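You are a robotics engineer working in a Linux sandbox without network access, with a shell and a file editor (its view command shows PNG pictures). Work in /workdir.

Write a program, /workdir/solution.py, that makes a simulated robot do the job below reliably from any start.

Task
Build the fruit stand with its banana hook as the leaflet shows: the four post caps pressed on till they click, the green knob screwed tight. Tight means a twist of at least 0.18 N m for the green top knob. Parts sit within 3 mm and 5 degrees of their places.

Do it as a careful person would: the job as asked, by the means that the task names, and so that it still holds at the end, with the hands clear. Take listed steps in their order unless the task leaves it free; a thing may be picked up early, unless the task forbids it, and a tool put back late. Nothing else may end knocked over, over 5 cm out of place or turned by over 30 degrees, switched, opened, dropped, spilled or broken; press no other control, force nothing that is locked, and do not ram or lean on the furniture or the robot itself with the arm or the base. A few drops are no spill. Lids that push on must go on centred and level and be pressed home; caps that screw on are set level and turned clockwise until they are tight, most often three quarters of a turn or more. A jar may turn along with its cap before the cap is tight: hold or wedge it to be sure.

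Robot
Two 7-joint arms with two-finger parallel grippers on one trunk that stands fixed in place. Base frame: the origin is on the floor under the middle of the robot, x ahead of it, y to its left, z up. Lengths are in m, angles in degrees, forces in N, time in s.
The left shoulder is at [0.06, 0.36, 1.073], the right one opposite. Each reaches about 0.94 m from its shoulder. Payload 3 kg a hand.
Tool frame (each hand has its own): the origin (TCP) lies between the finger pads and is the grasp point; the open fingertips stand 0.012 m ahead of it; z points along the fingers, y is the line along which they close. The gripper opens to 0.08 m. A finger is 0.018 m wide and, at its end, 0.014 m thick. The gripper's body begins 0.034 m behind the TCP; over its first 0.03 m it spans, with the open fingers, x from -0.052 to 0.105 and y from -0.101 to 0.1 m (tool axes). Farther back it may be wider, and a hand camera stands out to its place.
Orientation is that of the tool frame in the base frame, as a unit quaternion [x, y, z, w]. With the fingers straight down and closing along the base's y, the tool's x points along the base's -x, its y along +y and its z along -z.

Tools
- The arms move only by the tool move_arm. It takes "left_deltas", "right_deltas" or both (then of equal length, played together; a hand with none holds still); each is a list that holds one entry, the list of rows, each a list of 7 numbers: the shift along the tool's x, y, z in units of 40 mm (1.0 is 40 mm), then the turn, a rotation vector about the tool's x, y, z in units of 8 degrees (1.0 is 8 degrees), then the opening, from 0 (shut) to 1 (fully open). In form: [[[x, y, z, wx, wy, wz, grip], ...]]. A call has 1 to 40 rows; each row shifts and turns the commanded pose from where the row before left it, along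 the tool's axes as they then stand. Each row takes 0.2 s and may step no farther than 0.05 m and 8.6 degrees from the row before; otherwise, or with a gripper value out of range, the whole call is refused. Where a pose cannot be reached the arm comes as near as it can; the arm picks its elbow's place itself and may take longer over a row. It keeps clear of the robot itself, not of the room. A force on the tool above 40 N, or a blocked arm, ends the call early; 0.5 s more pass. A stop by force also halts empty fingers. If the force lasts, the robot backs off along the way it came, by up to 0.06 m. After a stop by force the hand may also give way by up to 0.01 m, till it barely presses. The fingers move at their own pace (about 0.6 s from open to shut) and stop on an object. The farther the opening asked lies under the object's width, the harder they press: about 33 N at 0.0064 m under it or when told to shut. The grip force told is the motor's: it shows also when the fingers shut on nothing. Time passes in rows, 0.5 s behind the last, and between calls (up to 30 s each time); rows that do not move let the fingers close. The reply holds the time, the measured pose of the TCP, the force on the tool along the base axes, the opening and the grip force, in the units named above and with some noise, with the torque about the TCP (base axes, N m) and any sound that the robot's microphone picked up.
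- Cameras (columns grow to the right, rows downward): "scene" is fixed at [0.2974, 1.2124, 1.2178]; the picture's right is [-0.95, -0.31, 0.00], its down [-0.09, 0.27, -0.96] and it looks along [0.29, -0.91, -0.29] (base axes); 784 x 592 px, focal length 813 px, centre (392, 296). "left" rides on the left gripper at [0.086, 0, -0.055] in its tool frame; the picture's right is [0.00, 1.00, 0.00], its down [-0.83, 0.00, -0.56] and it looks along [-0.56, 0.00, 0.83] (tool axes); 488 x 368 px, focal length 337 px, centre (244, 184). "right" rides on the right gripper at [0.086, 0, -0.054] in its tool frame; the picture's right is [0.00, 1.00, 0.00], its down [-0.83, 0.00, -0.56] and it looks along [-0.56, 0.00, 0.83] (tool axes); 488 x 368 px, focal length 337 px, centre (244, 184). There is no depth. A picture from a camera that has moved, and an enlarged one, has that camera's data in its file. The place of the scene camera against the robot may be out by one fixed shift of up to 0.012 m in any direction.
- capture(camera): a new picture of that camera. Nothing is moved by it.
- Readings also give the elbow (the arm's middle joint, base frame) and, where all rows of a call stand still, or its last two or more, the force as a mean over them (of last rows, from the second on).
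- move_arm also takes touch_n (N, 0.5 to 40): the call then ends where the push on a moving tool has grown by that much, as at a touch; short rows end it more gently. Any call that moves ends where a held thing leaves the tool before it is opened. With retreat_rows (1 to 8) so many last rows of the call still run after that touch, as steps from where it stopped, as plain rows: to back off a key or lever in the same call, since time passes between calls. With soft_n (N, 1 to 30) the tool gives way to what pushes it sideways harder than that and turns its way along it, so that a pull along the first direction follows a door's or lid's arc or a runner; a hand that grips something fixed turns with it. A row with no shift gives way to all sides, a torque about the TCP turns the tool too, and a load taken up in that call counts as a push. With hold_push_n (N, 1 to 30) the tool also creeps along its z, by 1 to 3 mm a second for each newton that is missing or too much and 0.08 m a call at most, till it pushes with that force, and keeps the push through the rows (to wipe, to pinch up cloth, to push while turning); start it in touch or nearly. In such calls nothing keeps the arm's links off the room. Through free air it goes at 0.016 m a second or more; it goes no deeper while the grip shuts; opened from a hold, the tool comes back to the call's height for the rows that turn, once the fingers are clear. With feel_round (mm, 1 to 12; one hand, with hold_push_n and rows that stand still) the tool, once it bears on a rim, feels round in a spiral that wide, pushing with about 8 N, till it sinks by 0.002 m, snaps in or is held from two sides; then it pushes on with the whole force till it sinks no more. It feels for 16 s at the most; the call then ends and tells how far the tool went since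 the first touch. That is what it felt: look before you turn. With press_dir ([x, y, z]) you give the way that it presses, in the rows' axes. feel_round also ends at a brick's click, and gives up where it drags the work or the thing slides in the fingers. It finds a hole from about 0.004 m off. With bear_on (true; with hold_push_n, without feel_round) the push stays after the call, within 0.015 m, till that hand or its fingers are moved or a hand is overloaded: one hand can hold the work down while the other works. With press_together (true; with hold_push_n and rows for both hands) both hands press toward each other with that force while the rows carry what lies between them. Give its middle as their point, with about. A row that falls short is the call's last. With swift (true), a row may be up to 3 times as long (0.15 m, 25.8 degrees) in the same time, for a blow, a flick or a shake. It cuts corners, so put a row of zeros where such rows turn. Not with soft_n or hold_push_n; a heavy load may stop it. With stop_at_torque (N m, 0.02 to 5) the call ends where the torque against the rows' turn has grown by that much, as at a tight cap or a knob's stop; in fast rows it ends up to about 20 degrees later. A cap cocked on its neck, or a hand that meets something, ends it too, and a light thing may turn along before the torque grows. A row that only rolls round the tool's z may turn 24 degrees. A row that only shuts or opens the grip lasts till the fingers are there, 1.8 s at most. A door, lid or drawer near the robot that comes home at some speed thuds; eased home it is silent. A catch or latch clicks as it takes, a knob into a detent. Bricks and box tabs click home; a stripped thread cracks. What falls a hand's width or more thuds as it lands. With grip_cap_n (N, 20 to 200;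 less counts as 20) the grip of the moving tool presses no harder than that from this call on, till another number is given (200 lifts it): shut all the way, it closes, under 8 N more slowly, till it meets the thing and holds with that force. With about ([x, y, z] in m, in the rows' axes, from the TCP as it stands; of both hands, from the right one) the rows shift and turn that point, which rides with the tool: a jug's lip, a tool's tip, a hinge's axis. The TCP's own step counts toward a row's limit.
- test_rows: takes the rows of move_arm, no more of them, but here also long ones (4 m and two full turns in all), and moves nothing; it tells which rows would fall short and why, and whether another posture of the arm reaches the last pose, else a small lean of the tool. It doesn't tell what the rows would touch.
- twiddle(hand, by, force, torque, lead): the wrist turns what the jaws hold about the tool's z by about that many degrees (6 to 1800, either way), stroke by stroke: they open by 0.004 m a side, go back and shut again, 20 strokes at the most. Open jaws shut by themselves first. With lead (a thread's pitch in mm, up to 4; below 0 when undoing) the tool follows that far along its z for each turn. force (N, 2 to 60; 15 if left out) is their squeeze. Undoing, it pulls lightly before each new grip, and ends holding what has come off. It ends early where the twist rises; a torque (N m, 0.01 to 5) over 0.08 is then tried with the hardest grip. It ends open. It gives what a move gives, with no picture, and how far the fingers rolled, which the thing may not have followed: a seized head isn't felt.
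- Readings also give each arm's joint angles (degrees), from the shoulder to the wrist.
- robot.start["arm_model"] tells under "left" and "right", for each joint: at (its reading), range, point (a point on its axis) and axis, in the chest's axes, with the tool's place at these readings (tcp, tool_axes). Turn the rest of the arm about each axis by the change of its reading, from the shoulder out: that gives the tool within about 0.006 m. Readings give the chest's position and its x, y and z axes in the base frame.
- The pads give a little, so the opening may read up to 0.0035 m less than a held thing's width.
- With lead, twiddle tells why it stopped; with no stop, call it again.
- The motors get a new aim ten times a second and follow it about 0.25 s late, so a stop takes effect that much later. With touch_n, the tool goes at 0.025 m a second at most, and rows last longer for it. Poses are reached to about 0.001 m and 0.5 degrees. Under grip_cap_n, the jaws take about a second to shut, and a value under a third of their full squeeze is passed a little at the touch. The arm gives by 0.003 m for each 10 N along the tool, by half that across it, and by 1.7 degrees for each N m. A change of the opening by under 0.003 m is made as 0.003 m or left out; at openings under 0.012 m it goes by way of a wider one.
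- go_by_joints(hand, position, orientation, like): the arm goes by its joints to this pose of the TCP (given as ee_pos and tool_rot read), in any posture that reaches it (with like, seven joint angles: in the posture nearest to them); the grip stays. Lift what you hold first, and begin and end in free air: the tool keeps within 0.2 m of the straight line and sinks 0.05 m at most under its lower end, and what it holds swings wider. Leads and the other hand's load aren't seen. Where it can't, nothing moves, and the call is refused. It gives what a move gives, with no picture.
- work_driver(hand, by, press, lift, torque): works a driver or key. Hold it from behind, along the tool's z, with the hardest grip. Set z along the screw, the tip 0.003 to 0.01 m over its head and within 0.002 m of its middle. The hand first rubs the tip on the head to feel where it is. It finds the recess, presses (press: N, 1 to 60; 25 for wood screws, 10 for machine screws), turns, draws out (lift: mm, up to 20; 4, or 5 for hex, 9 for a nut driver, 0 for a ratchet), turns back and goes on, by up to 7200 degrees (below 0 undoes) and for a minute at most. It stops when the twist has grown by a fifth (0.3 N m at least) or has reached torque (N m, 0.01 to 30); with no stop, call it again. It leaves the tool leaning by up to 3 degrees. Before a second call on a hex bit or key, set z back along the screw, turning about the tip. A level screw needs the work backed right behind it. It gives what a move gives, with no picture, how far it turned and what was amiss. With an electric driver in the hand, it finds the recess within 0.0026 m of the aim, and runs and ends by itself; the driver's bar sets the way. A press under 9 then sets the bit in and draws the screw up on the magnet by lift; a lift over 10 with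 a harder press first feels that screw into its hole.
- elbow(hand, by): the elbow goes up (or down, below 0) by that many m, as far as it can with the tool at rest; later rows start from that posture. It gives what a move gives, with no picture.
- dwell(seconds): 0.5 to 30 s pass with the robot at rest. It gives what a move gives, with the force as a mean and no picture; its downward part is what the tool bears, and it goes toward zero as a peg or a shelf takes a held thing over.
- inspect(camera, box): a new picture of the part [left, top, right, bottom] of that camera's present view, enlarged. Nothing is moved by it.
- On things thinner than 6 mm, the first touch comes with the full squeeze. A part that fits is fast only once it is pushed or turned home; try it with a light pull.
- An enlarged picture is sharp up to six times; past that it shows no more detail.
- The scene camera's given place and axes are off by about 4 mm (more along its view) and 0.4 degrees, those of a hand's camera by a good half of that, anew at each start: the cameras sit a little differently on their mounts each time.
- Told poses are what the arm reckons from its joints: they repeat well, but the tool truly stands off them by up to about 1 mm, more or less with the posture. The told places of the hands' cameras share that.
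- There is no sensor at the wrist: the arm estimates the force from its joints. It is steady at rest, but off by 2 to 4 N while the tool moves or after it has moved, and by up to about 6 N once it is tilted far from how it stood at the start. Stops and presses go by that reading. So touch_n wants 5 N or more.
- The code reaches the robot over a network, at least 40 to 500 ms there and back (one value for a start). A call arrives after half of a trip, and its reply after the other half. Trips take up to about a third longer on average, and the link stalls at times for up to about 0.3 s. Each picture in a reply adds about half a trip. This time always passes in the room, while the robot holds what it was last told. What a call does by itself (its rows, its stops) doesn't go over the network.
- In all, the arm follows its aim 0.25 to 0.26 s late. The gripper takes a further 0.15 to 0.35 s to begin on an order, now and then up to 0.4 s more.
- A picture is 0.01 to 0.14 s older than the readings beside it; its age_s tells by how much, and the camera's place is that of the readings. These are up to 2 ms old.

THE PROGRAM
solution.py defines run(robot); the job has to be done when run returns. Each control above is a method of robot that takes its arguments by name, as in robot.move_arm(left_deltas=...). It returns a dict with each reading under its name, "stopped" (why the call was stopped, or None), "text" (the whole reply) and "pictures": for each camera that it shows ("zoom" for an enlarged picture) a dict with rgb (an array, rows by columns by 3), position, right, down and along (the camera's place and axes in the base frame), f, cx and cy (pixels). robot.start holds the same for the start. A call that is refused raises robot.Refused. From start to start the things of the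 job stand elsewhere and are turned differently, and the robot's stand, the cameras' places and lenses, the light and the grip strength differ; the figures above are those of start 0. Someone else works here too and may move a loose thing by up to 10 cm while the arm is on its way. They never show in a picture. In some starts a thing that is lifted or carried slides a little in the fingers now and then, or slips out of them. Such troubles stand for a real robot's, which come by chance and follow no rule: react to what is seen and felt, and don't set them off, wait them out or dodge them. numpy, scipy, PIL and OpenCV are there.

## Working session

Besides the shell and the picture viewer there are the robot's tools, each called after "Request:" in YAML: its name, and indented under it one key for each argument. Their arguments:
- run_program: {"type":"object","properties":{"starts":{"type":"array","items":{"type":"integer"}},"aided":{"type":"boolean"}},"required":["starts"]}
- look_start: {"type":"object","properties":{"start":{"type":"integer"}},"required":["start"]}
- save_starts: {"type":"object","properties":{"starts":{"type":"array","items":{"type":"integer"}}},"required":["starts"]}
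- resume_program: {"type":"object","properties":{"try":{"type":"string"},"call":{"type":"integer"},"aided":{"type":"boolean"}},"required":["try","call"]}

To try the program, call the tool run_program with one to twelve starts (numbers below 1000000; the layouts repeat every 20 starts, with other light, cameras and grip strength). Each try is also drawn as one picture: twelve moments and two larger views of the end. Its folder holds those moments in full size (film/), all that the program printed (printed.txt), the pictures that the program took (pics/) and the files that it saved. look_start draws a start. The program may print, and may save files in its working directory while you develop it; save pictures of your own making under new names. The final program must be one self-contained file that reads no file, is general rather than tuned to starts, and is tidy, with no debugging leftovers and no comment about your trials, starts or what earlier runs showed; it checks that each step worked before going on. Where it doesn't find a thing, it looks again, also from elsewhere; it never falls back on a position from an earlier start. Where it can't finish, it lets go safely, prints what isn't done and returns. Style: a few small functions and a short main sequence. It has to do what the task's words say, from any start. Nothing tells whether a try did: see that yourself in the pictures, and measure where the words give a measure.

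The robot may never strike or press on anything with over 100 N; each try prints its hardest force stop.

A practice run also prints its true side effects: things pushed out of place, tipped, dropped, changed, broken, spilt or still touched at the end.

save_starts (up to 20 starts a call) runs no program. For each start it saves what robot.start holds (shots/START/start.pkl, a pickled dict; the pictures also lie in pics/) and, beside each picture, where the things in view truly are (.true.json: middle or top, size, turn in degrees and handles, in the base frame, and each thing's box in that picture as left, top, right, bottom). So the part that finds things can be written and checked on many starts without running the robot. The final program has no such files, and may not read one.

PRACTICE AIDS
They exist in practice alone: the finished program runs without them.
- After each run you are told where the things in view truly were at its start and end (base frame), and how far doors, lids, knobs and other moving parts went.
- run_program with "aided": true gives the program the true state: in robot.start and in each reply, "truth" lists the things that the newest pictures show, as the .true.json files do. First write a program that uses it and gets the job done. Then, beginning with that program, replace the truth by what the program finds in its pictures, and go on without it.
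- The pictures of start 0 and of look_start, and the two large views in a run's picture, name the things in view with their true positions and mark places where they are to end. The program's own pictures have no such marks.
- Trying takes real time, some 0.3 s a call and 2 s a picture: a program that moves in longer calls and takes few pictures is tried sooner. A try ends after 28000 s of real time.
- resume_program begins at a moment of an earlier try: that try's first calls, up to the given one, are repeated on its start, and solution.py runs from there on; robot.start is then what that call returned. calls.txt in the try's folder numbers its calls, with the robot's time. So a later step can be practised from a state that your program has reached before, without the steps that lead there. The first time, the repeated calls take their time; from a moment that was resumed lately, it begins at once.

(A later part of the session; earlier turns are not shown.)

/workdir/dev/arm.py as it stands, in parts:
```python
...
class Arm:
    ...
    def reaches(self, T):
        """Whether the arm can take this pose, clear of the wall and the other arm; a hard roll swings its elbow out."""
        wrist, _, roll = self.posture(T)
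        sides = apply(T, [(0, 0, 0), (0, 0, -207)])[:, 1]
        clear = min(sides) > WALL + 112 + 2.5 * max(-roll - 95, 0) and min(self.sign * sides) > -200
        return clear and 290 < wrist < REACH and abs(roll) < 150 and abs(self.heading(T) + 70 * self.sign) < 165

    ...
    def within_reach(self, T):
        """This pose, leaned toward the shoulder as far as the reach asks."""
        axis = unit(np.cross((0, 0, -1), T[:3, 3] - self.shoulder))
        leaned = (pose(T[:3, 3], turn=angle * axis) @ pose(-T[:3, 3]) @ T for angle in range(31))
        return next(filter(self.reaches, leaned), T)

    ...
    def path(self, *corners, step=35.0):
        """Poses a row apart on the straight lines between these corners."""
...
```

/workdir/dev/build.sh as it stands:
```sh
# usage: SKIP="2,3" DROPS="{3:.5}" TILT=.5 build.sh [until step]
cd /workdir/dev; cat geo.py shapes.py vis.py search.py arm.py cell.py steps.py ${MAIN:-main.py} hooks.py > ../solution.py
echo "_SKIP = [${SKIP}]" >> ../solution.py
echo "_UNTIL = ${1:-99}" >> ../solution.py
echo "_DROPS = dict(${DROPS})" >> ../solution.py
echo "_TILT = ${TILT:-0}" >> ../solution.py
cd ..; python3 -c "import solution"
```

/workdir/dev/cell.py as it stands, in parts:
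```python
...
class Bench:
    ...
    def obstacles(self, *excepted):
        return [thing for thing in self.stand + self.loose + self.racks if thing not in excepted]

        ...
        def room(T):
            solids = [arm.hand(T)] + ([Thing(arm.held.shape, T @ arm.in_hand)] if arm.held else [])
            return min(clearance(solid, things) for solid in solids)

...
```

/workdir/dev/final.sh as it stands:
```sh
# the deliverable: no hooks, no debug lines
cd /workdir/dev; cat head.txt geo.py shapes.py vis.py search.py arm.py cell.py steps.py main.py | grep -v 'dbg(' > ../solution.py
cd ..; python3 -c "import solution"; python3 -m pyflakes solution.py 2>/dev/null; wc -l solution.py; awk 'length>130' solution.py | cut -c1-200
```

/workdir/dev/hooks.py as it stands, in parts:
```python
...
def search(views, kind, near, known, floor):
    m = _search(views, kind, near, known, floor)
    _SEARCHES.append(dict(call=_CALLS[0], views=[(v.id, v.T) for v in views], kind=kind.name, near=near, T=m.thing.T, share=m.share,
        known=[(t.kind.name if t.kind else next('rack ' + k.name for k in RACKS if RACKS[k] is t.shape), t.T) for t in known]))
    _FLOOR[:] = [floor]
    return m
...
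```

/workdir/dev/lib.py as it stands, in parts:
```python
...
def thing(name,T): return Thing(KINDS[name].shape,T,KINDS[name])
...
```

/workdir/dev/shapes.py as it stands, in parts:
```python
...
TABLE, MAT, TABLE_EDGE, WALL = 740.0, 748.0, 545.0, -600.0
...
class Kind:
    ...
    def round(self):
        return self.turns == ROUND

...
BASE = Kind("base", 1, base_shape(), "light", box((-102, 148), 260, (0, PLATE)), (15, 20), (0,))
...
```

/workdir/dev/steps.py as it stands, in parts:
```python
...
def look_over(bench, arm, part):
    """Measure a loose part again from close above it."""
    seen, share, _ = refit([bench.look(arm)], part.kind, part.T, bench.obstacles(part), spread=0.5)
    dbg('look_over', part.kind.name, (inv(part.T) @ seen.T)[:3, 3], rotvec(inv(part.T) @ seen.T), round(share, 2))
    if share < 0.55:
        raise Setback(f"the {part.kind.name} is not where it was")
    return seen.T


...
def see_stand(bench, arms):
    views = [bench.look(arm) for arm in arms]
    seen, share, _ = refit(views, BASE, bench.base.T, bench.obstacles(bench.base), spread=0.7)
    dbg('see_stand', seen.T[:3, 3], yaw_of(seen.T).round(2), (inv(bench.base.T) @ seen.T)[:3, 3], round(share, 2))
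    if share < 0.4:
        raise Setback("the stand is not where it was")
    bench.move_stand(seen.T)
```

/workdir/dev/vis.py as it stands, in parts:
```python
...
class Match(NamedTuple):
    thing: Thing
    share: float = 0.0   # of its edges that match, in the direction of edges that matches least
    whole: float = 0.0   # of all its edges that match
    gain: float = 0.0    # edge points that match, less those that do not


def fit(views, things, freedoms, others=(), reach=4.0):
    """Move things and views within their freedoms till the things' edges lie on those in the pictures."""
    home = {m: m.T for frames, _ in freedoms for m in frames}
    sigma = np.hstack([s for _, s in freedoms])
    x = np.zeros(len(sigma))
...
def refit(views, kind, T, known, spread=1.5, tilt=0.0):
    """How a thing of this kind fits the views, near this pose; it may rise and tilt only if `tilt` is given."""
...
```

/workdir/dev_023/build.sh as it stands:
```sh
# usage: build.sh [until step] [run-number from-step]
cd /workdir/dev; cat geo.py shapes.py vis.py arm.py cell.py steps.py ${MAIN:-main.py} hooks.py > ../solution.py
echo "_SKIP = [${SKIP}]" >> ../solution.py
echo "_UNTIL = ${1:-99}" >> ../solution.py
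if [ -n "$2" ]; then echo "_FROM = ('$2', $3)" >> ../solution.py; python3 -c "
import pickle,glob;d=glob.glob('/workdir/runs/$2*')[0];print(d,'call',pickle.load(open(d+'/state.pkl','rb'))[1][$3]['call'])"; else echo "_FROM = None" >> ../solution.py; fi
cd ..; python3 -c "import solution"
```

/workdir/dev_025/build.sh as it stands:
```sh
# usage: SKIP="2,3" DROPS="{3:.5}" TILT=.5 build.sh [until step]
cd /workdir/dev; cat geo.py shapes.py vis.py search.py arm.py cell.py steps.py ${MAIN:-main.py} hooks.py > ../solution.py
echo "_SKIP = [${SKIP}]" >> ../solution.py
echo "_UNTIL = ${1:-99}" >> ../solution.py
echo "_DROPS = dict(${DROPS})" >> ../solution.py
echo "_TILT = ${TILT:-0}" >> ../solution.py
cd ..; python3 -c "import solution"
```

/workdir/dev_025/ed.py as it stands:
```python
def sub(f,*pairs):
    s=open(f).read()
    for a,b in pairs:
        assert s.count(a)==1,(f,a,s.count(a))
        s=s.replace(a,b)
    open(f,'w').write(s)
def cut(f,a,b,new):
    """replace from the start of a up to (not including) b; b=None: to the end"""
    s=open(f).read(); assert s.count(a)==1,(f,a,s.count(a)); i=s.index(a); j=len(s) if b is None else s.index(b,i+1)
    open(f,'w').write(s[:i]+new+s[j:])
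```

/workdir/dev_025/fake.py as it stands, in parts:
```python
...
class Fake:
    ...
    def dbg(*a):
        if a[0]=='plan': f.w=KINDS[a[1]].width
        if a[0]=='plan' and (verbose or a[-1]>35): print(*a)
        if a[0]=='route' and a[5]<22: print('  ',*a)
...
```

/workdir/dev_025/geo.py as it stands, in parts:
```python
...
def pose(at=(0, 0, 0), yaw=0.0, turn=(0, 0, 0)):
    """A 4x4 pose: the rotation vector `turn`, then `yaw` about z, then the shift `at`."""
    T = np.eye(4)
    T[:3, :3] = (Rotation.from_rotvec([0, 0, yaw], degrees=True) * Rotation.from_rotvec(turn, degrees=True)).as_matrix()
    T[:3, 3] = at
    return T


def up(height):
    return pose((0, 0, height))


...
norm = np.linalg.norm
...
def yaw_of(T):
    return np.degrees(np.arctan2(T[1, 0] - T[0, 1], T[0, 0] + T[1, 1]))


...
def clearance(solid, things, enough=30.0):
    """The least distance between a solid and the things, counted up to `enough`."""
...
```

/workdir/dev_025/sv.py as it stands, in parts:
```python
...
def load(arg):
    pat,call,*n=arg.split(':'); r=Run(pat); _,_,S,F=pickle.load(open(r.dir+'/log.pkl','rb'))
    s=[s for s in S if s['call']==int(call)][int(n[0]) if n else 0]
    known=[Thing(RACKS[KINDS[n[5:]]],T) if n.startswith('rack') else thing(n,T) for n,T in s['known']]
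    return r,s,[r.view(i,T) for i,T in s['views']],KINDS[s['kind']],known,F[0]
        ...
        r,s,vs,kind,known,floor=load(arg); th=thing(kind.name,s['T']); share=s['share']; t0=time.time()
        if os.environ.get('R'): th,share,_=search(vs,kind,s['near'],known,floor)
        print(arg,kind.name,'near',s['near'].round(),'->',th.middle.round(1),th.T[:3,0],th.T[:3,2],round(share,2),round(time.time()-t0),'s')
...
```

```bash
cd /workdir/dev; python3 - <<'EOF'
from ed import *
sub('vis.py',
("""    gain: float = 0.0    # edge points that match, less those that do not
""","""    gain: float = 0.0    # edge points that match, less those that do not

    @property
    def sure(self):
        \"\"\"Whether the thing is there, judged from afar; a round outline is more easily matched by chance.\"\"\"
        return self.share > 0.4 and self.whole > (0.72 if self.thing.kind.round else 0.62)
"""))
EOF
sed -n 224,242p vis.py; sed -n 48,82p cell.py; sed -n 148,200p cell.py; cat fkall.sh; sed -n 1,80p fake.py
```

```text
    return match


def find(views, kind, count, known, floor):
    """Up to `count` things of this kind that stand upright on the floor, clear of the known things."""
    found, middle = [], pose(kind.body.mean(0))
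    turns = {BASE: QUARTERS, HOOK_ARM: (0, 180), MAST: (0, 30, 60)}.get(kind, (0,))
    for T in itertools.islice(proposals(views, kind, TABLE if kind is BASE else MAT, known), count + 3):
        T[2, 3] = floor[cells(T[:3, 3])]
        tries = (refit(views, kind, T @ middle @ pose(yaw=turn) @ inv(middle), known + found) for turn in turns)
        thing, share, *_ = max(tries, key=lambda match: match.share)
        dbg('   find', kind.name, thing.T[:3, 3], yaw_of(thing.T).round(1), round(share, 2), round(clearance(thing, known + found), 1)) if share < 0.6 else 0
        if share > 0.5 and T[2, 3] >= TABLE and clearance(thing, known + found) > -2.5:
            found.append(thing)
        if len(found) == count:
            break
    return found
            picture = self.robot.inspect(camera=arm.side, box=corners)["pictures"]["zoom"]
        return View(picture, view.T, arm.white, hands)

    def route(self, arm, goal):
        """Poses that lead up and across to a place over the goal, clear of all that is known.

        A load is carried in a bow away from the table's edge."""
        things = self.obstacles(arm.held) + [self.other(arm).hand()]

        def room(T):
            solids = [arm.hand(T)] + ([Thing(arm.held.shape, T @ arm.in_hand)] if arm.held else [])
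            return min(clearance(solid, things) for solid in solids)

        options = []
        for rise, (first, last) in itertools.product((0, 25, 50, 80, 120, 170), ((0, 1), (0.5, 1), (0, 0.5))):
            height = max(arm.T[2, 3], goal[2, 3]) + rise
            A, B = (up(height - T[2, 3]) @ T for T in (arm.T, goal))
            way = [A, *arm.path(A, arm.blend(A, B, first, 0), arm.blend(A, B, last, 1), B)]
            bows = np.sin(np.linspace(0, np.pi, len(way))) * bool(arm.held) * (norm((B - A)[:2, 3]) > 150)
            way = [arm.within_reach(pose((bow * max(TABLE_EDGE + 120 - T[0, 3], 0), 0, 0)) @ T) for T, bow in zip(way, bows)]
            options.append((min(map(room, way)), way))
            if options[-1][0] >= 22:
                break
        dbg('route', arm.side, goal[:3, 3], round(arm.heading(goal)), 'room', max(o[0] for o in options), len(options))
        way = max(options, key=lambda option: option[0])[1]
        return arm.path(arm.aim, way[0]) + way[:1] + arm.path(*way)

    def travel(self, arm, goal):
        arm.raise_elbow()
        way = self.route(arm, goal)
        if stopped := arm.follow(way) or arm.go(goal):
            passed = way[:np.argmin([norm(inv(T) @ arm.T @ up(-200) - up(-200)) for T in way]) + 1]
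            arm.follow(passed[:-5:-1])
            raise Setback(f"the {arm.side} arm stopped on its way: {stopped}")

            self.racks = [Thing(RACKS[part.kind], part.T) for part in self.loose if part.kind in RACKS]

    def follow_loose(self, views):
        """See that the loose parts lie where they lay, and track down the others."""
        for part in sorted(self.loose + self.lost, key=lambda part: part is not self.in_work):
            seen, share, _ = refit(views, part.kind, part.T, self.obstacles(part))
            self.loose, self.lost = ([other for other in parts if other is not part] for parts in (self.loose, self.lost))
            if part is not self.in_work and share > 0.5:
                part.T = seen.T
                self.loose.append(part)
            else:
                dbg('lost', part.kind.name, part.middle, round(share, 2), part is self.in_work)
                self.lost.append(part)
                if self.track_down(part, views):
                    self.loose.append(self.lost.pop())

    def circle(self, part):
        """Close views from three sides of where a part is thought to be."""
        part = rested(part, relief(self.floor, self.obstacles(part)))
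        place = np.maximum((*part.middle[:2], apply(part.T, part.shape.corners)[:, 2].max()), (TABLE_EDGE, WALL + 160, TABLE))
        arm, views = self.arms[int(place[1] < 0)], []
        self.stand_by(self.other(arm))
        for yaw in (30, -55, -140):
            goals = (arm.within_reach(up(height) @ pose(place, yaw * arm.sign) @ DOWN) for height in itertools.count(95, 30))
            self.travel(arm, next(T for T in goals if clearance(arm.hand(T, 80), [part, *self.obstacles()]) > 25))
            views.append(self.look(arm))
        return views

    def track_down(self, part, views):
        """Find a part that may lie anyhow, first in these views and then from close by; returns whether it is found."""
        known, guess = self.obstacles(part), part
        if views:
            seen, share, _ = search(views, part.kind, part.middle, known, self.floor)
            dbg('search', part.kind.name, 'near', part.middle.round(), '->', seen.middle, seen.T[:3, 0], seen.T[:3, 2], round(share, 2))
            guess = seen if share > 0.4 else part
        for _ in range(3):
            views = self.circle(guess) + views
            seen, share, _ = search(views, part.kind, guess.middle, known, self.floor)
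            dbg('search close', part.kind.name, 'near', guess.middle.round(), '->', seen.middle, seen.T[:3, 0], seen.T[:3, 2], round(share, 2))
            if share > 0.5 and norm((seen.middle - guess.middle)[:2]) < 70:
                part.T = seen.T
                return True
            if share <= 0.5 and guess is part:
                break
            guess = seen if share > 0.5 else part
        return False

    def move_stand(self, T):
        motion = T @ inv(self.base.T)
        for thing in self.stand:
            thing.T = motion @ thing.T
# nominal plans on all layouts, against /tmp/fake_old.txt
cd /workdir/dev; for g in "0 1 2 3 4 5 6 7 8 9" "10 11 12 13 14 15 16 17 18 19"; do OMP_NUM_THREADS=1 python3 fake.py 1 $g > "/tmp/fk_${g%% *}.txt" 2>&1 & done; wait; cat /tmp/fk_0.txt /tmp/fk_10.txt > /tmp/fake_new.txt
sed 's/cost.*//;s/cpu.*//' /tmp/fake_old.txt > /tmp/f1; sed 's/cost.*//;s/cpu.*//' /tmp/fake_new.txt > /tmp/f2; diff /tmp/f1 /tmp/f2 | cut -c1-150 | head -30; wc -l /tmp/f2
"""kinematic stand-in for the robot: checks plans, routes and reach on the saved layouts"""
import sys
from lib import *
import lib
NAMES={'bamboo base with posts':BASE,'long dark board':LONG_BOARD,'floor slat':SLAT,'end board with hand slot':END_BOARD,'notched bearer':BEARER,'mast':MAST,'banana hook arm':HOOK_ARM,'green top knob':KNOB}
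def layout(n):
    th={}
    for c in('scene','left','right'):
        for t in json.load(open(f'/workdir/shots/{n}/pics/000_{c}.true.json'))['things']: th[(t['name'],tuple(t['centre']))]=t
    out=[]
    for t in th.values():
        k=NAMES.get(t['name'])
        if not k: continue
        c=np.array(t['centre'])*1000; z=t['foot_top_z'][0]*1000
        yaw=t['yaw']+(0 if k in(LONG_BOARD,SLAT,END_BOARD) else 90); yaw=(yaw+90)%180-90
        T=pose((c[0],c[1],z),yaw)@pose({BASE:(-22.8,0,0),HOOK_ARM:(61,0,0)}.get(k,(0,0,0)),180*(k is HOOK_ARM))
        out.append(Thing(k.shape,T,k))
    h=[t for t in out if t.kind is HOOK_ARM]
    if h:
        for x in(-73,-8):
            for y in(-70,-135): out.append(Thing(CAP.shape,pose(apply(h[0].T,(-x,-y,0))),CAP))
    return out
class Fake:
    Refused=KeyError
    def __init__(s,n):
        s.start=pickle.load(open(f'/workdir/shots/{n}/start.pkl','rb')); s.r=dict(s.start); s.r['stopped']=None; s.r['text']=''; s.calls=0; s.rowsn=0
    def elbow(s,**k): return dict(s.r)
    def move_arm(s,**k):
        s.calls+=1
        for arm in s.bench.arms:
            rows=k.get(arm.side+'_deltas')
            if rows:
                T=arm.T; bad=0; low=99
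                for r in rows[0]:
                    assert norm(r[:3])*40<50 and norm(r[3:6])*8<8.6,r
                    T=T@pose(np.array(r[:3])*40,turn=np.array(r[3:6])*8); s.rowsn+=1
                    bad+=not arm.reaches(T)
                if bad: print('   UNREACHED rows',bad,arm.side,T[:3,3])
                s.r[arm.side+'_ee_pos']=T[:3,3]/1000; s.r[arm.side+'_tool_rot']=Rotation.from_matrix(T[:3,:3]).as_quat()
                s.r[arm.side+'_grip_width']=r[6]*.08 or s.w/1000
        return dict(s.r)
FLOOR=np.where(GRID[...,0]>TABLE_EDGE,np.where(abs(GRID[...,1])>190,MAT,TABLE),0).astype(np.float32)
def go(n,verbose):
    G=vars(lib); exec(compile(open('/workdir/dev/main.py').read(),'main.py','exec'),G)
    f=Fake(n); L=layout(n); f.w=26
    def dbg(*a):
        if a[0]=='plan': f.w=KINDS[a[1]].width
        if a[0]=='plan' and (verbose or a[-1]>35): print(*a)
        if a[0]=='route' and a[5]<22: print('  ',*a)
    def survey(b):
        b.floor=FLOOR; b.racks=[Thing(RACKS[t.kind],t.T) for t in L if t.kind in RACKS]
        f.bench=b; b.stand=[t for t in L if t.kind is BASE]; b.loose=[t for t in L if t.kind is not BASE]
        if any(map(b.missing,PARTS)): raise Setback('layout incomplete')
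        b.home=b.base.T
        for a in b.arms: b.stand_by(a)
    G.update(dbg=dbg,survey=survey,look_over=lambda b,a,p:p.T,measure=lambda *a,**k:1,sits=lambda p,s:True,see_stand=lambda *a:None,print=lambda *a:sys.stdout.write(a[0]+"\n") if 'built' not in a[0][-8:] else 0)
    if '_tp' not in G: G['_tp']=G['take_posts']
    def tp(b,arms): f.w=32 if b.built(CAP) else 26; G['_tp'](b,arms)
    G.update(take_posts=tp,press_on=set_in,screw_on=set_in)
    t=time.time()
    try: G['run'](f)
    except Setback as e: print('SETBACK',e)
    print(n,'calls',f.calls,'rows',f.rowsn,'cpu',round(time.time()-t))
for n in sys.argv[2:]: go(int(n),int(sys.argv[1]))
```

```bash
cd /workdir/dev; python3 - <<'EOF'
from ed import *
sub('vis.py',
("""        thing, share, *_ = max(tries, key=lambda match: match.share)
        dbg('   find', kind.name, thing.T[:3, 3], yaw_of(thing.T).round(1), round(share, 2), round(clearance(thing, known + found), 1)) if share < 0.6 else 0
        if share > 0.5 and T[2, 3] >= TABLE and clearance(thing, known + found) > -2.5:
            found.append(thing)
""","""        match = max(tries, key=lambda match: match.gain)
        dbg('   find', kind.name, match.thing.T[:3, 3], round(match.share, 2), round(match.whole, 2)) if match.whole < 0.72 else 0
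        if match.sure and T[2, 3] >= TABLE and clearance(match.thing, known + found) > -2.5:
            found.append(match.thing)
"""))
sub('cell.py',
("""            seen, share, _ = refit(views, part.kind, part.T, self.obstacles(part))
""","""            match = refit(views, part.kind, part.T, self.obstacles(part))
"""),
("""            if part is not self.in_work and share > 0.5:
                part.T = seen.T
""","""            if part is not self.in_work and match.sure:
                part.T = match.thing.T
"""),
("part.middle, round(share, 2), part is self.in_work)","part.middle, round(match.share, 2), round(match.whole, 2), part is self.in_work)"),
("""        known, guess = self.obstacles(part), part
        if views:
            seen, share, _ = search(""","""        known, guess, enough = self.obstacles(part), part, 0.7 if part.kind.round else 0.5
        if views:
            seen, share, *_ = search("""),
("            seen, share, _ = search(views, part.kind, guess.middle","            seen, share, *_ = search(views, part.kind, guess.middle"),
("if share > 0.5 and norm((seen.middle","if share > enough and norm((seen.middle"),
("if share <= 0.5 and guess is part","if share <= enough and guess is part"),
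("guess = seen if share > 0.5 else part","guess = seen if share > enough else part"),
("""        A load is carried in a bow away from the table's edge.\"\"\"""","""        A load is carried in a bow away from the table's edge, and low while there is room.\"\"\""""),
("""            way = [arm.within_reach(pose((bow * max(TABLE_EDGE + 120 - T[0, 3], 0), 0, 0)) @ T) for T, bow in zip(way, bows)]
""","""            way = [arm.within_reach(pose((bow * max(inland - T[0, 3], 0), 0, 0)) @ T) for T, bow in zip(way, bows)]
"""),
("""        options = []
        for rise, (first""","""        options, inland = [], max(TABLE_EDGE + 120, goal[0, 3])
        for rise, (first"""),
("""        return arm.path(arm.aim, way[0]) + way[:1] + arm.path(*way)
""","""        low = [up(arm.T[2, 3] - T[2, 3]) @ T for T in way[1:len(way) // 2] if arm.held]
        low = list(itertools.takewhile(lambda T: arm.reaches(T) and room(T) >= 22, low))
        dbg('  low', arm.held.kind.name, arm.T[:3, 3].round(), len(low), len(way), low[-1][:3, 3].round() if low else '', way[0][2, 3].round()) if arm.held else 0
        way = way[len(low):]
        return arm.path(arm.aim, *low, way[0]) + way[:1] + arm.path(*way)
"""))
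sub('steps.py',("seen, share, _ = refit([bench","seen, share, *_ = refit([bench"),("seen, share, _ = refit(views, BASE","seen, share, *_ = refit(views, BASE"))
sub('fake.py',("        if a[0]=='route' and","        if a[0]=='  low' and os.environ.get('LOW'): print(*a)\n        if a[0]=='route' and"))
EOF
sed -i 's/th,share,_=search/th,share,*_=search/' sv.py; LOW=1 python3 fake.py 0 18 12 | cut -c1-150
```

```text
  low bearer [ 705. -210.  813.] 2 10 [ 699. -147.  813.] 893.0
  low bearer [ 705. -165.  813.] 0 5  893.0
  low slat [581. 359. 808.] 2 11 [644. 294. 808.] 894.0
  low slat [625. 359. 808.] 3 11 [658. 262. 808.] 864.0
  low slat [669. 359. 808.] 3 11 [662. 262. 808.] 864.0
plan slat left [713. 325. 748.] hold [-34.    0.   14.5] [ 0.  0. -1.] cant 0.0 head -90.0 cost 38.6
  low slat [713. 359. 808.] 2 12 [686. 300. 808.] 864.0
  low end board [ 825. -235.  853.] 0 13  939.0
  low end board [ 865. -250.  854.] 0 14  995.0
  low long board [753. 362. 824.] 2 11 [744. 297. 824.] 910.0
  low long board [791. 362. 824.] 2 13 [748. 308. 824.] 910.0
  low long board [829. 362. 823.] 4 11 [780. 232. 823.] 909.0
  low long board [867. 362. 818.] 5 15 [749. 246. 818.] 904.0
  low cap [ 691. -335.  807.] 4 14 [ 704. -197.  807.] 876.0
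  low cap [ 691. -400.  807.] 4 10 [ 706. -272.  807.] 876.0
  low cap [ 756. -400.  807.] 0 17  901.0
  low cap [ 756. -335.  807.] 4 10 [ 665. -236.  807.] 876.0
  low mast [ 845. -385. 1028.] 0 14  1056.0
  low hook arm [ 729. -265.  808.] 0 9  1064.0
  low knob [ 615. -365.  813.] 4 13 [ 736. -243.  813.] 1056.0
18 calls 378 rows 2316 cpu 13
  low bearer [ 715. -218.  813.] 2 10 [ 707. -153.  813.] 893.0
  low bearer [ 713. -173.  813.] 0 5  893.0
  low slat [577. 354. 808.] 3 11 [662. 258. 808.] 894.0
  low slat [621. 353. 808.] 2 11 [648. 289. 808.] 864.0
  low slat [665. 351. 808.] 2 11 [660. 288. 808.] 864.0
plan slat left [708. 316. 748.] hold [34.  -0.  14.5] [-0.  0. -1.] cant 0.0 head -92.0 cost 38.5
  low slat [709. 350. 808.] 2 11 [681. 287. 808.] 864.0
  low end board [ 836. -237.  853.] 0 13  939.0
plan end board right [ 876. -235.  748.] hold [ 0.  0. 60.] [-0.  0. -1.] cant 8.000000000000002 head 93.0 cost 41.6
  low end board [ 876. -235.  853.] 0 14  939.0
  low long board [749. 352. 824.] 2 11 [741. 289. 824.] 910.0
  low long board [787. 351. 824.] 2 13 [745. 299. 824.] 910.0
  low long board [825. 350. 823.] 4 11 [778. 225. 823.] 909.0
  low long board [863. 349. 818.] 4 14 [762. 253. 818.] 904.0
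  low cap [ 707. -344.  807.] 4 15 [ 707. -213.  807.] 876.0
  low cap [ 710. -408.  807.] 4 10 [ 708. -277.  807.] 876.0
  low cap [ 775. -405.  807.] 1 19 [ 762. -376.  807.] 901.0
  low cap [ 772. -340.  807.] 4 11 [ 677. -249.  807.] 876.0
  low mast [ 863. -386. 1028.] 0 14  1056.0
  low hook arm [ 741. -272.  808.] 0 9  1064.0
  low knob [ 632. -377.  813.] 4 13 [ 738. -251.  813.] 1056.0
12 calls 378 rows 2287 cpu 12
```

```bash
cd /workdir/dev; python3 - <<'EOF'
from ed import *
sub('cell.py',
("""        low = [up(arm.T[2, 3] - T[2, 3]) @ T for T in way[1:len(way) // 2] if arm.held]
""","""        low = [up(min(arm.T[2, 3] + 15 - T[2, 3], 0)) @ T for T in way[:len(way) // 2] if arm.held]
"""),
("        way = way[len(low):]\n","        way = way[max(len(low) - 1, 0):]\n"))
EOF
LOW=1 python3 fake.py 0 18 3 | cut -c1-150; sh fkall.sh
```

```text
  low bearer [ 705. -210.  813.] 3 10 [ 699. -147.  828.] 893.0
  low bearer [ 705. -165.  813.] 1 5 [ 705. -165.  828.] 893.0
  low slat [581. 359. 808.] 3 11 [644. 294. 823.] 894.0
  low slat [625. 359. 808.] 4 11 [658. 262. 823.] 864.0
  low slat [669. 359. 808.] 4 11 [662. 262. 823.] 864.0
plan slat left [713. 325. 748.] hold [-34.    0.   14.5] [ 0.  0. -1.] cant 0.0 head -90.0 cost 38.6
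  low slat [713. 359. 808.] 3 12 [686. 300. 823.] 864.0
  low end board [ 825. -235.  853.] 5 13 [ 757. -119.  868.] 939.0
  low end board [ 865. -250.  854.] 0 14  995.0
  low long board [753. 362. 824.] 3 11 [744. 297. 839.] 910.0
  low long board [791. 362. 824.] 3 13 [748. 308. 839.] 910.0
  low long board [829. 362. 823.] 5 11 [780. 232. 838.] 909.0
  low long board [867. 362. 818.] 6 15 [749. 246. 833.] 904.0
  low cap [ 691. -335.  807.] 5 14 [ 704. -197.  822.] 876.0
  low cap [ 691. -400.  807.] 5 10 [ 706. -272.  822.] 876.0
  low cap [ 756. -400.  807.] 0 17  901.0
  low cap [ 756. -335.  807.] 5 10 [ 665. -236.  822.] 876.0
  low mast [ 845. -385. 1028.] 7 14 [ 800. -207. 1043.] 1056.0
  low hook arm [ 729. -265.  808.] 1 9 [ 729. -265.  823.] 1064.0
  low knob [ 615. -365.  813.] 5 13 [ 736. -243.  828.] 1056.0
18 calls 378 rows 2330 cpu 13
  low bearer [ 705. -210.  813.] 3 10 [ 699. -147.  828.] 893.0
  low bearer [ 705. -165.  813.] 1 5 [ 705. -165.  828.] 893.0
  low slat [581. 359. 808.] 3 11 [644. 294. 823.] 894.0
  low slat [625. 359. 808.] 4 11 [658. 261. 823.] 864.0
  low slat [669. 359. 808.] 4 11 [662. 262. 823.] 864.0
plan slat left [713. 325. 748.] hold [-34.    0.   14.5] [ 0.  0. -1.] cant 0.0 head -90.0 cost 38.6
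  low slat [713. 359. 808.] 3 12 [686. 300. 823.] 864.0
  low end board [ 825. -235.  853.] 5 13 [ 757. -119.  868.] 939.0
  low end board [ 865. -250.  854.] 0 14  995.0
  low long board [753. 362. 824.] 3 11 [744. 297. 839.] 910.0
  low long board [791. 362. 824.] 3 13 [748. 308. 839.] 910.0
  low long board [829. 362. 823.] 5 11 [780. 232. 838.] 909.0
  low long board [867. 362. 818.] 6 15 [749. 246. 833.] 904.0
  low cap [ 691. -335.  807.] 5 14 [ 704. -197.  822.] 876.0
  low cap [ 691. -400.  807.] 5 10 [ 706. -272.  822.] 876.0
  low cap [ 756. -400.  807.] 0 17  901.0
  low cap [ 756. -335.  807.] 5 10 [ 665. -236.  822.] 876.0
  low mast [ 845. -385. 1028.] 7 14 [ 800. -207. 1043.] 1056.0
  low hook arm [ 729. -265.  808.] 1 9 [ 729. -265.  823.] 1064.0
  low knob [ 615. -365.  813.] 5 13 [ 736. -243.  828.] 1056.0
3 calls 378 rows 2316 cpu 13
20c20
< 0 calls 378 rows 2278 
---
> 0 calls 378 rows 2298 
40c40
< 1 calls 378 rows 2268 
---
> 1 calls 378 rows 2288 
60c60
< 2 calls 378 rows 2308 
---
> 2 calls 378 rows 2326 
80c80
< 3 calls 378 rows 2298 
---
> 3 calls 378 rows 2316 
100c100
< 4 calls 378 rows 2273 
---
> 4 calls 378 rows 2292 
120c120
< 5 calls 378 rows 2290 
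---
> 5 calls 378 rows 2309 
140c140
< 6 calls 378 rows 2280 
---
> 6 calls 378 rows 2300 
160c160
< 7 calls 378 rows 2261 
400 /tmp/f2
```

```bash
cd /workdir; python3 - <<'EOF'
from PIL import Image
import glob
im=Image.open('runs/027_start137/film.png').crop((0,600,1280,1000)).resize((1920,600),Image.LANCZOS)
fs=sorted(glob.glob('runs/027_start137/pics/*.png'),key=lambda f:int(f.split('/')[-1].split('_')[0]))
last=Image.open(sorted(glob.glob('runs/027_start137/film/*'))[-1])
M=Image.new('RGB',(1920,1200)); M.paste(im,(0,0)); M.paste(last,(0,600))
for k,f in enumerate(fs[-2:]): M.paste(Image.open(f),(800+500*k,600))
M.save('pics/m.png')
EOF
sh dev/build.sh; cat dev/k.sh
```

```text
# k.sh RUN [from to]: key events of recovery
W=${W:-175} sh /workdir/dev/tr.sh "$@" | sed -e 's/np.float64//g; s/\(\.[0-9][0-9]\)[0-9]*/\1/g' | grep -E 'STEP|SETBACK|DROP|search|lost|plan|hand_over|  seen|put_down|drag|FAILED|SKIPPED|placed|left the'
```

View /workdir/pics/m.png

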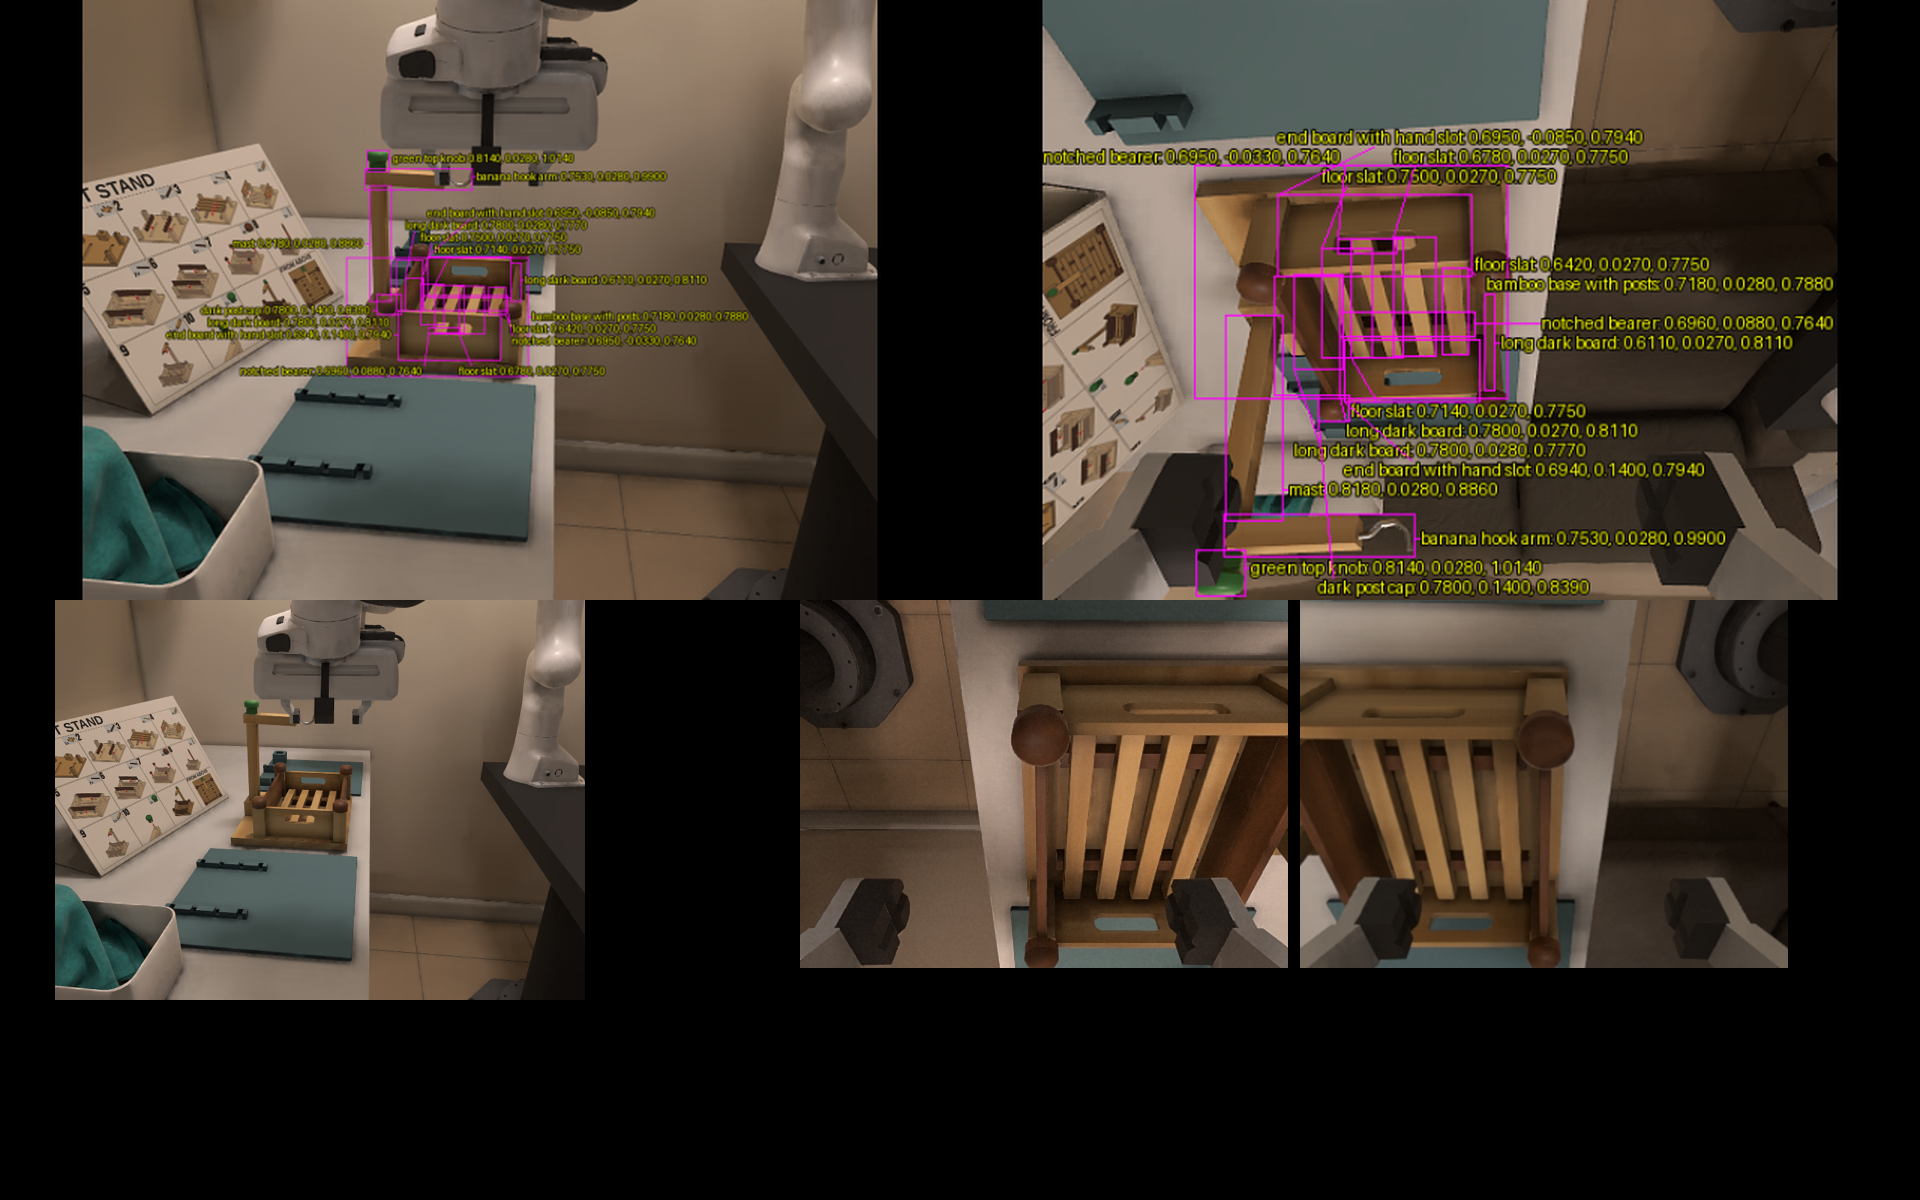

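```bash
cd /workdir; python3 - <<'EOF'
from PIL import Image
M=Image.new('RGB',(1920,1400))
for k,s in enumerate((130,131,133,134,135,136,139)):
    M.paste(Image.open(f'runs/027_start{s}/film.png').crop((640,600,1280,1000)),(640*(k%3),400*(k//3)))
M.crop((0,0,1920,1200)).save('pics/m.png')
EOF
grep -h 'measure mast\|placed mast\|placed hook' runs/026_start1{07,09}/trace.txt | cut -c1-170; python3 - <<'EOF'
import json
for t in json.load(open('/workdir/shots/0/pics/000_scene.true.json'))['things']:
    if 'mast' in t['name'] or 'base' in t['name'] or 'hook' in t['name']: print(t)
print({k:v for k,v in json.load(open('/workdir/shots/0/pics/000_scene.true.json')).items() if k!='things'})
EOF
```

```text
# 741 measure mast part [ 1.5  -1.61  1.45] [-0.21 -0.37  0.24] base [-0.3  -0.34 -0.  ] [0.08] share 0.91 cam [ 0.07 -0.1  -1.21]
# 744 measure mast part [-0.04  0.23 -0.09] [0.05 0.01 0.18] base [-0.32  0.31 -0.  ] [-0.01] share 0.91 cam [ 0.15  0.03 -1.17]
# 747 measure mast part [-0.62  0.03  0.27] [0.09 0.15 0.24] base [-0.12 -0.34 -0.  ] [-0.09] share 0.76 cam [ 0.11  0.02 -1.28]
# 753 measure mast part [-0.51  1.26 -0.44] [0.42 0.07 0.49] base [ 0.14 -0.06 -0.  ] [-0.03] share 0.77 cam [ 0.49 -0.2  -1.5 ]
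# 753 placed mast [-1.06  3.32  0.59] [0.7  0.14 0.65]
# 780 placed hook arm [-0.24  0.39  1.  ] [ 0.09  3.34 -0.04]
{'name': 'bamboo base with posts', 'centre': [0.701, 0.02, 0.788], 'size': [0.26, 0.25, 0.097], 'yaw': -87.0, 'tilt': 0, 'foot_top_z': [0.74, 0.837], 'box': [272, 277, 463, 390]}
{'name': 'mast', 'centre': [0.86, -0.377, 0.873], 'size': [0.022, 0.022, 0.251], 'yaw': -89.0, 'tilt': 0, 'foot_top_z': [0.748, 0.999], 'box': [356, 163, 370, 266]}
{'name': 'banana hook arm', 'centre': [0.714, -0.261, 0.76], 'size': [0.026, 0.156, 0.024], 'yaw': -89.0, 'tilt': 0, 'foot_top_z': [0.748, 0.772], 'box': [374, 287, 443, 304]}
{'time_s': 0.0}
```

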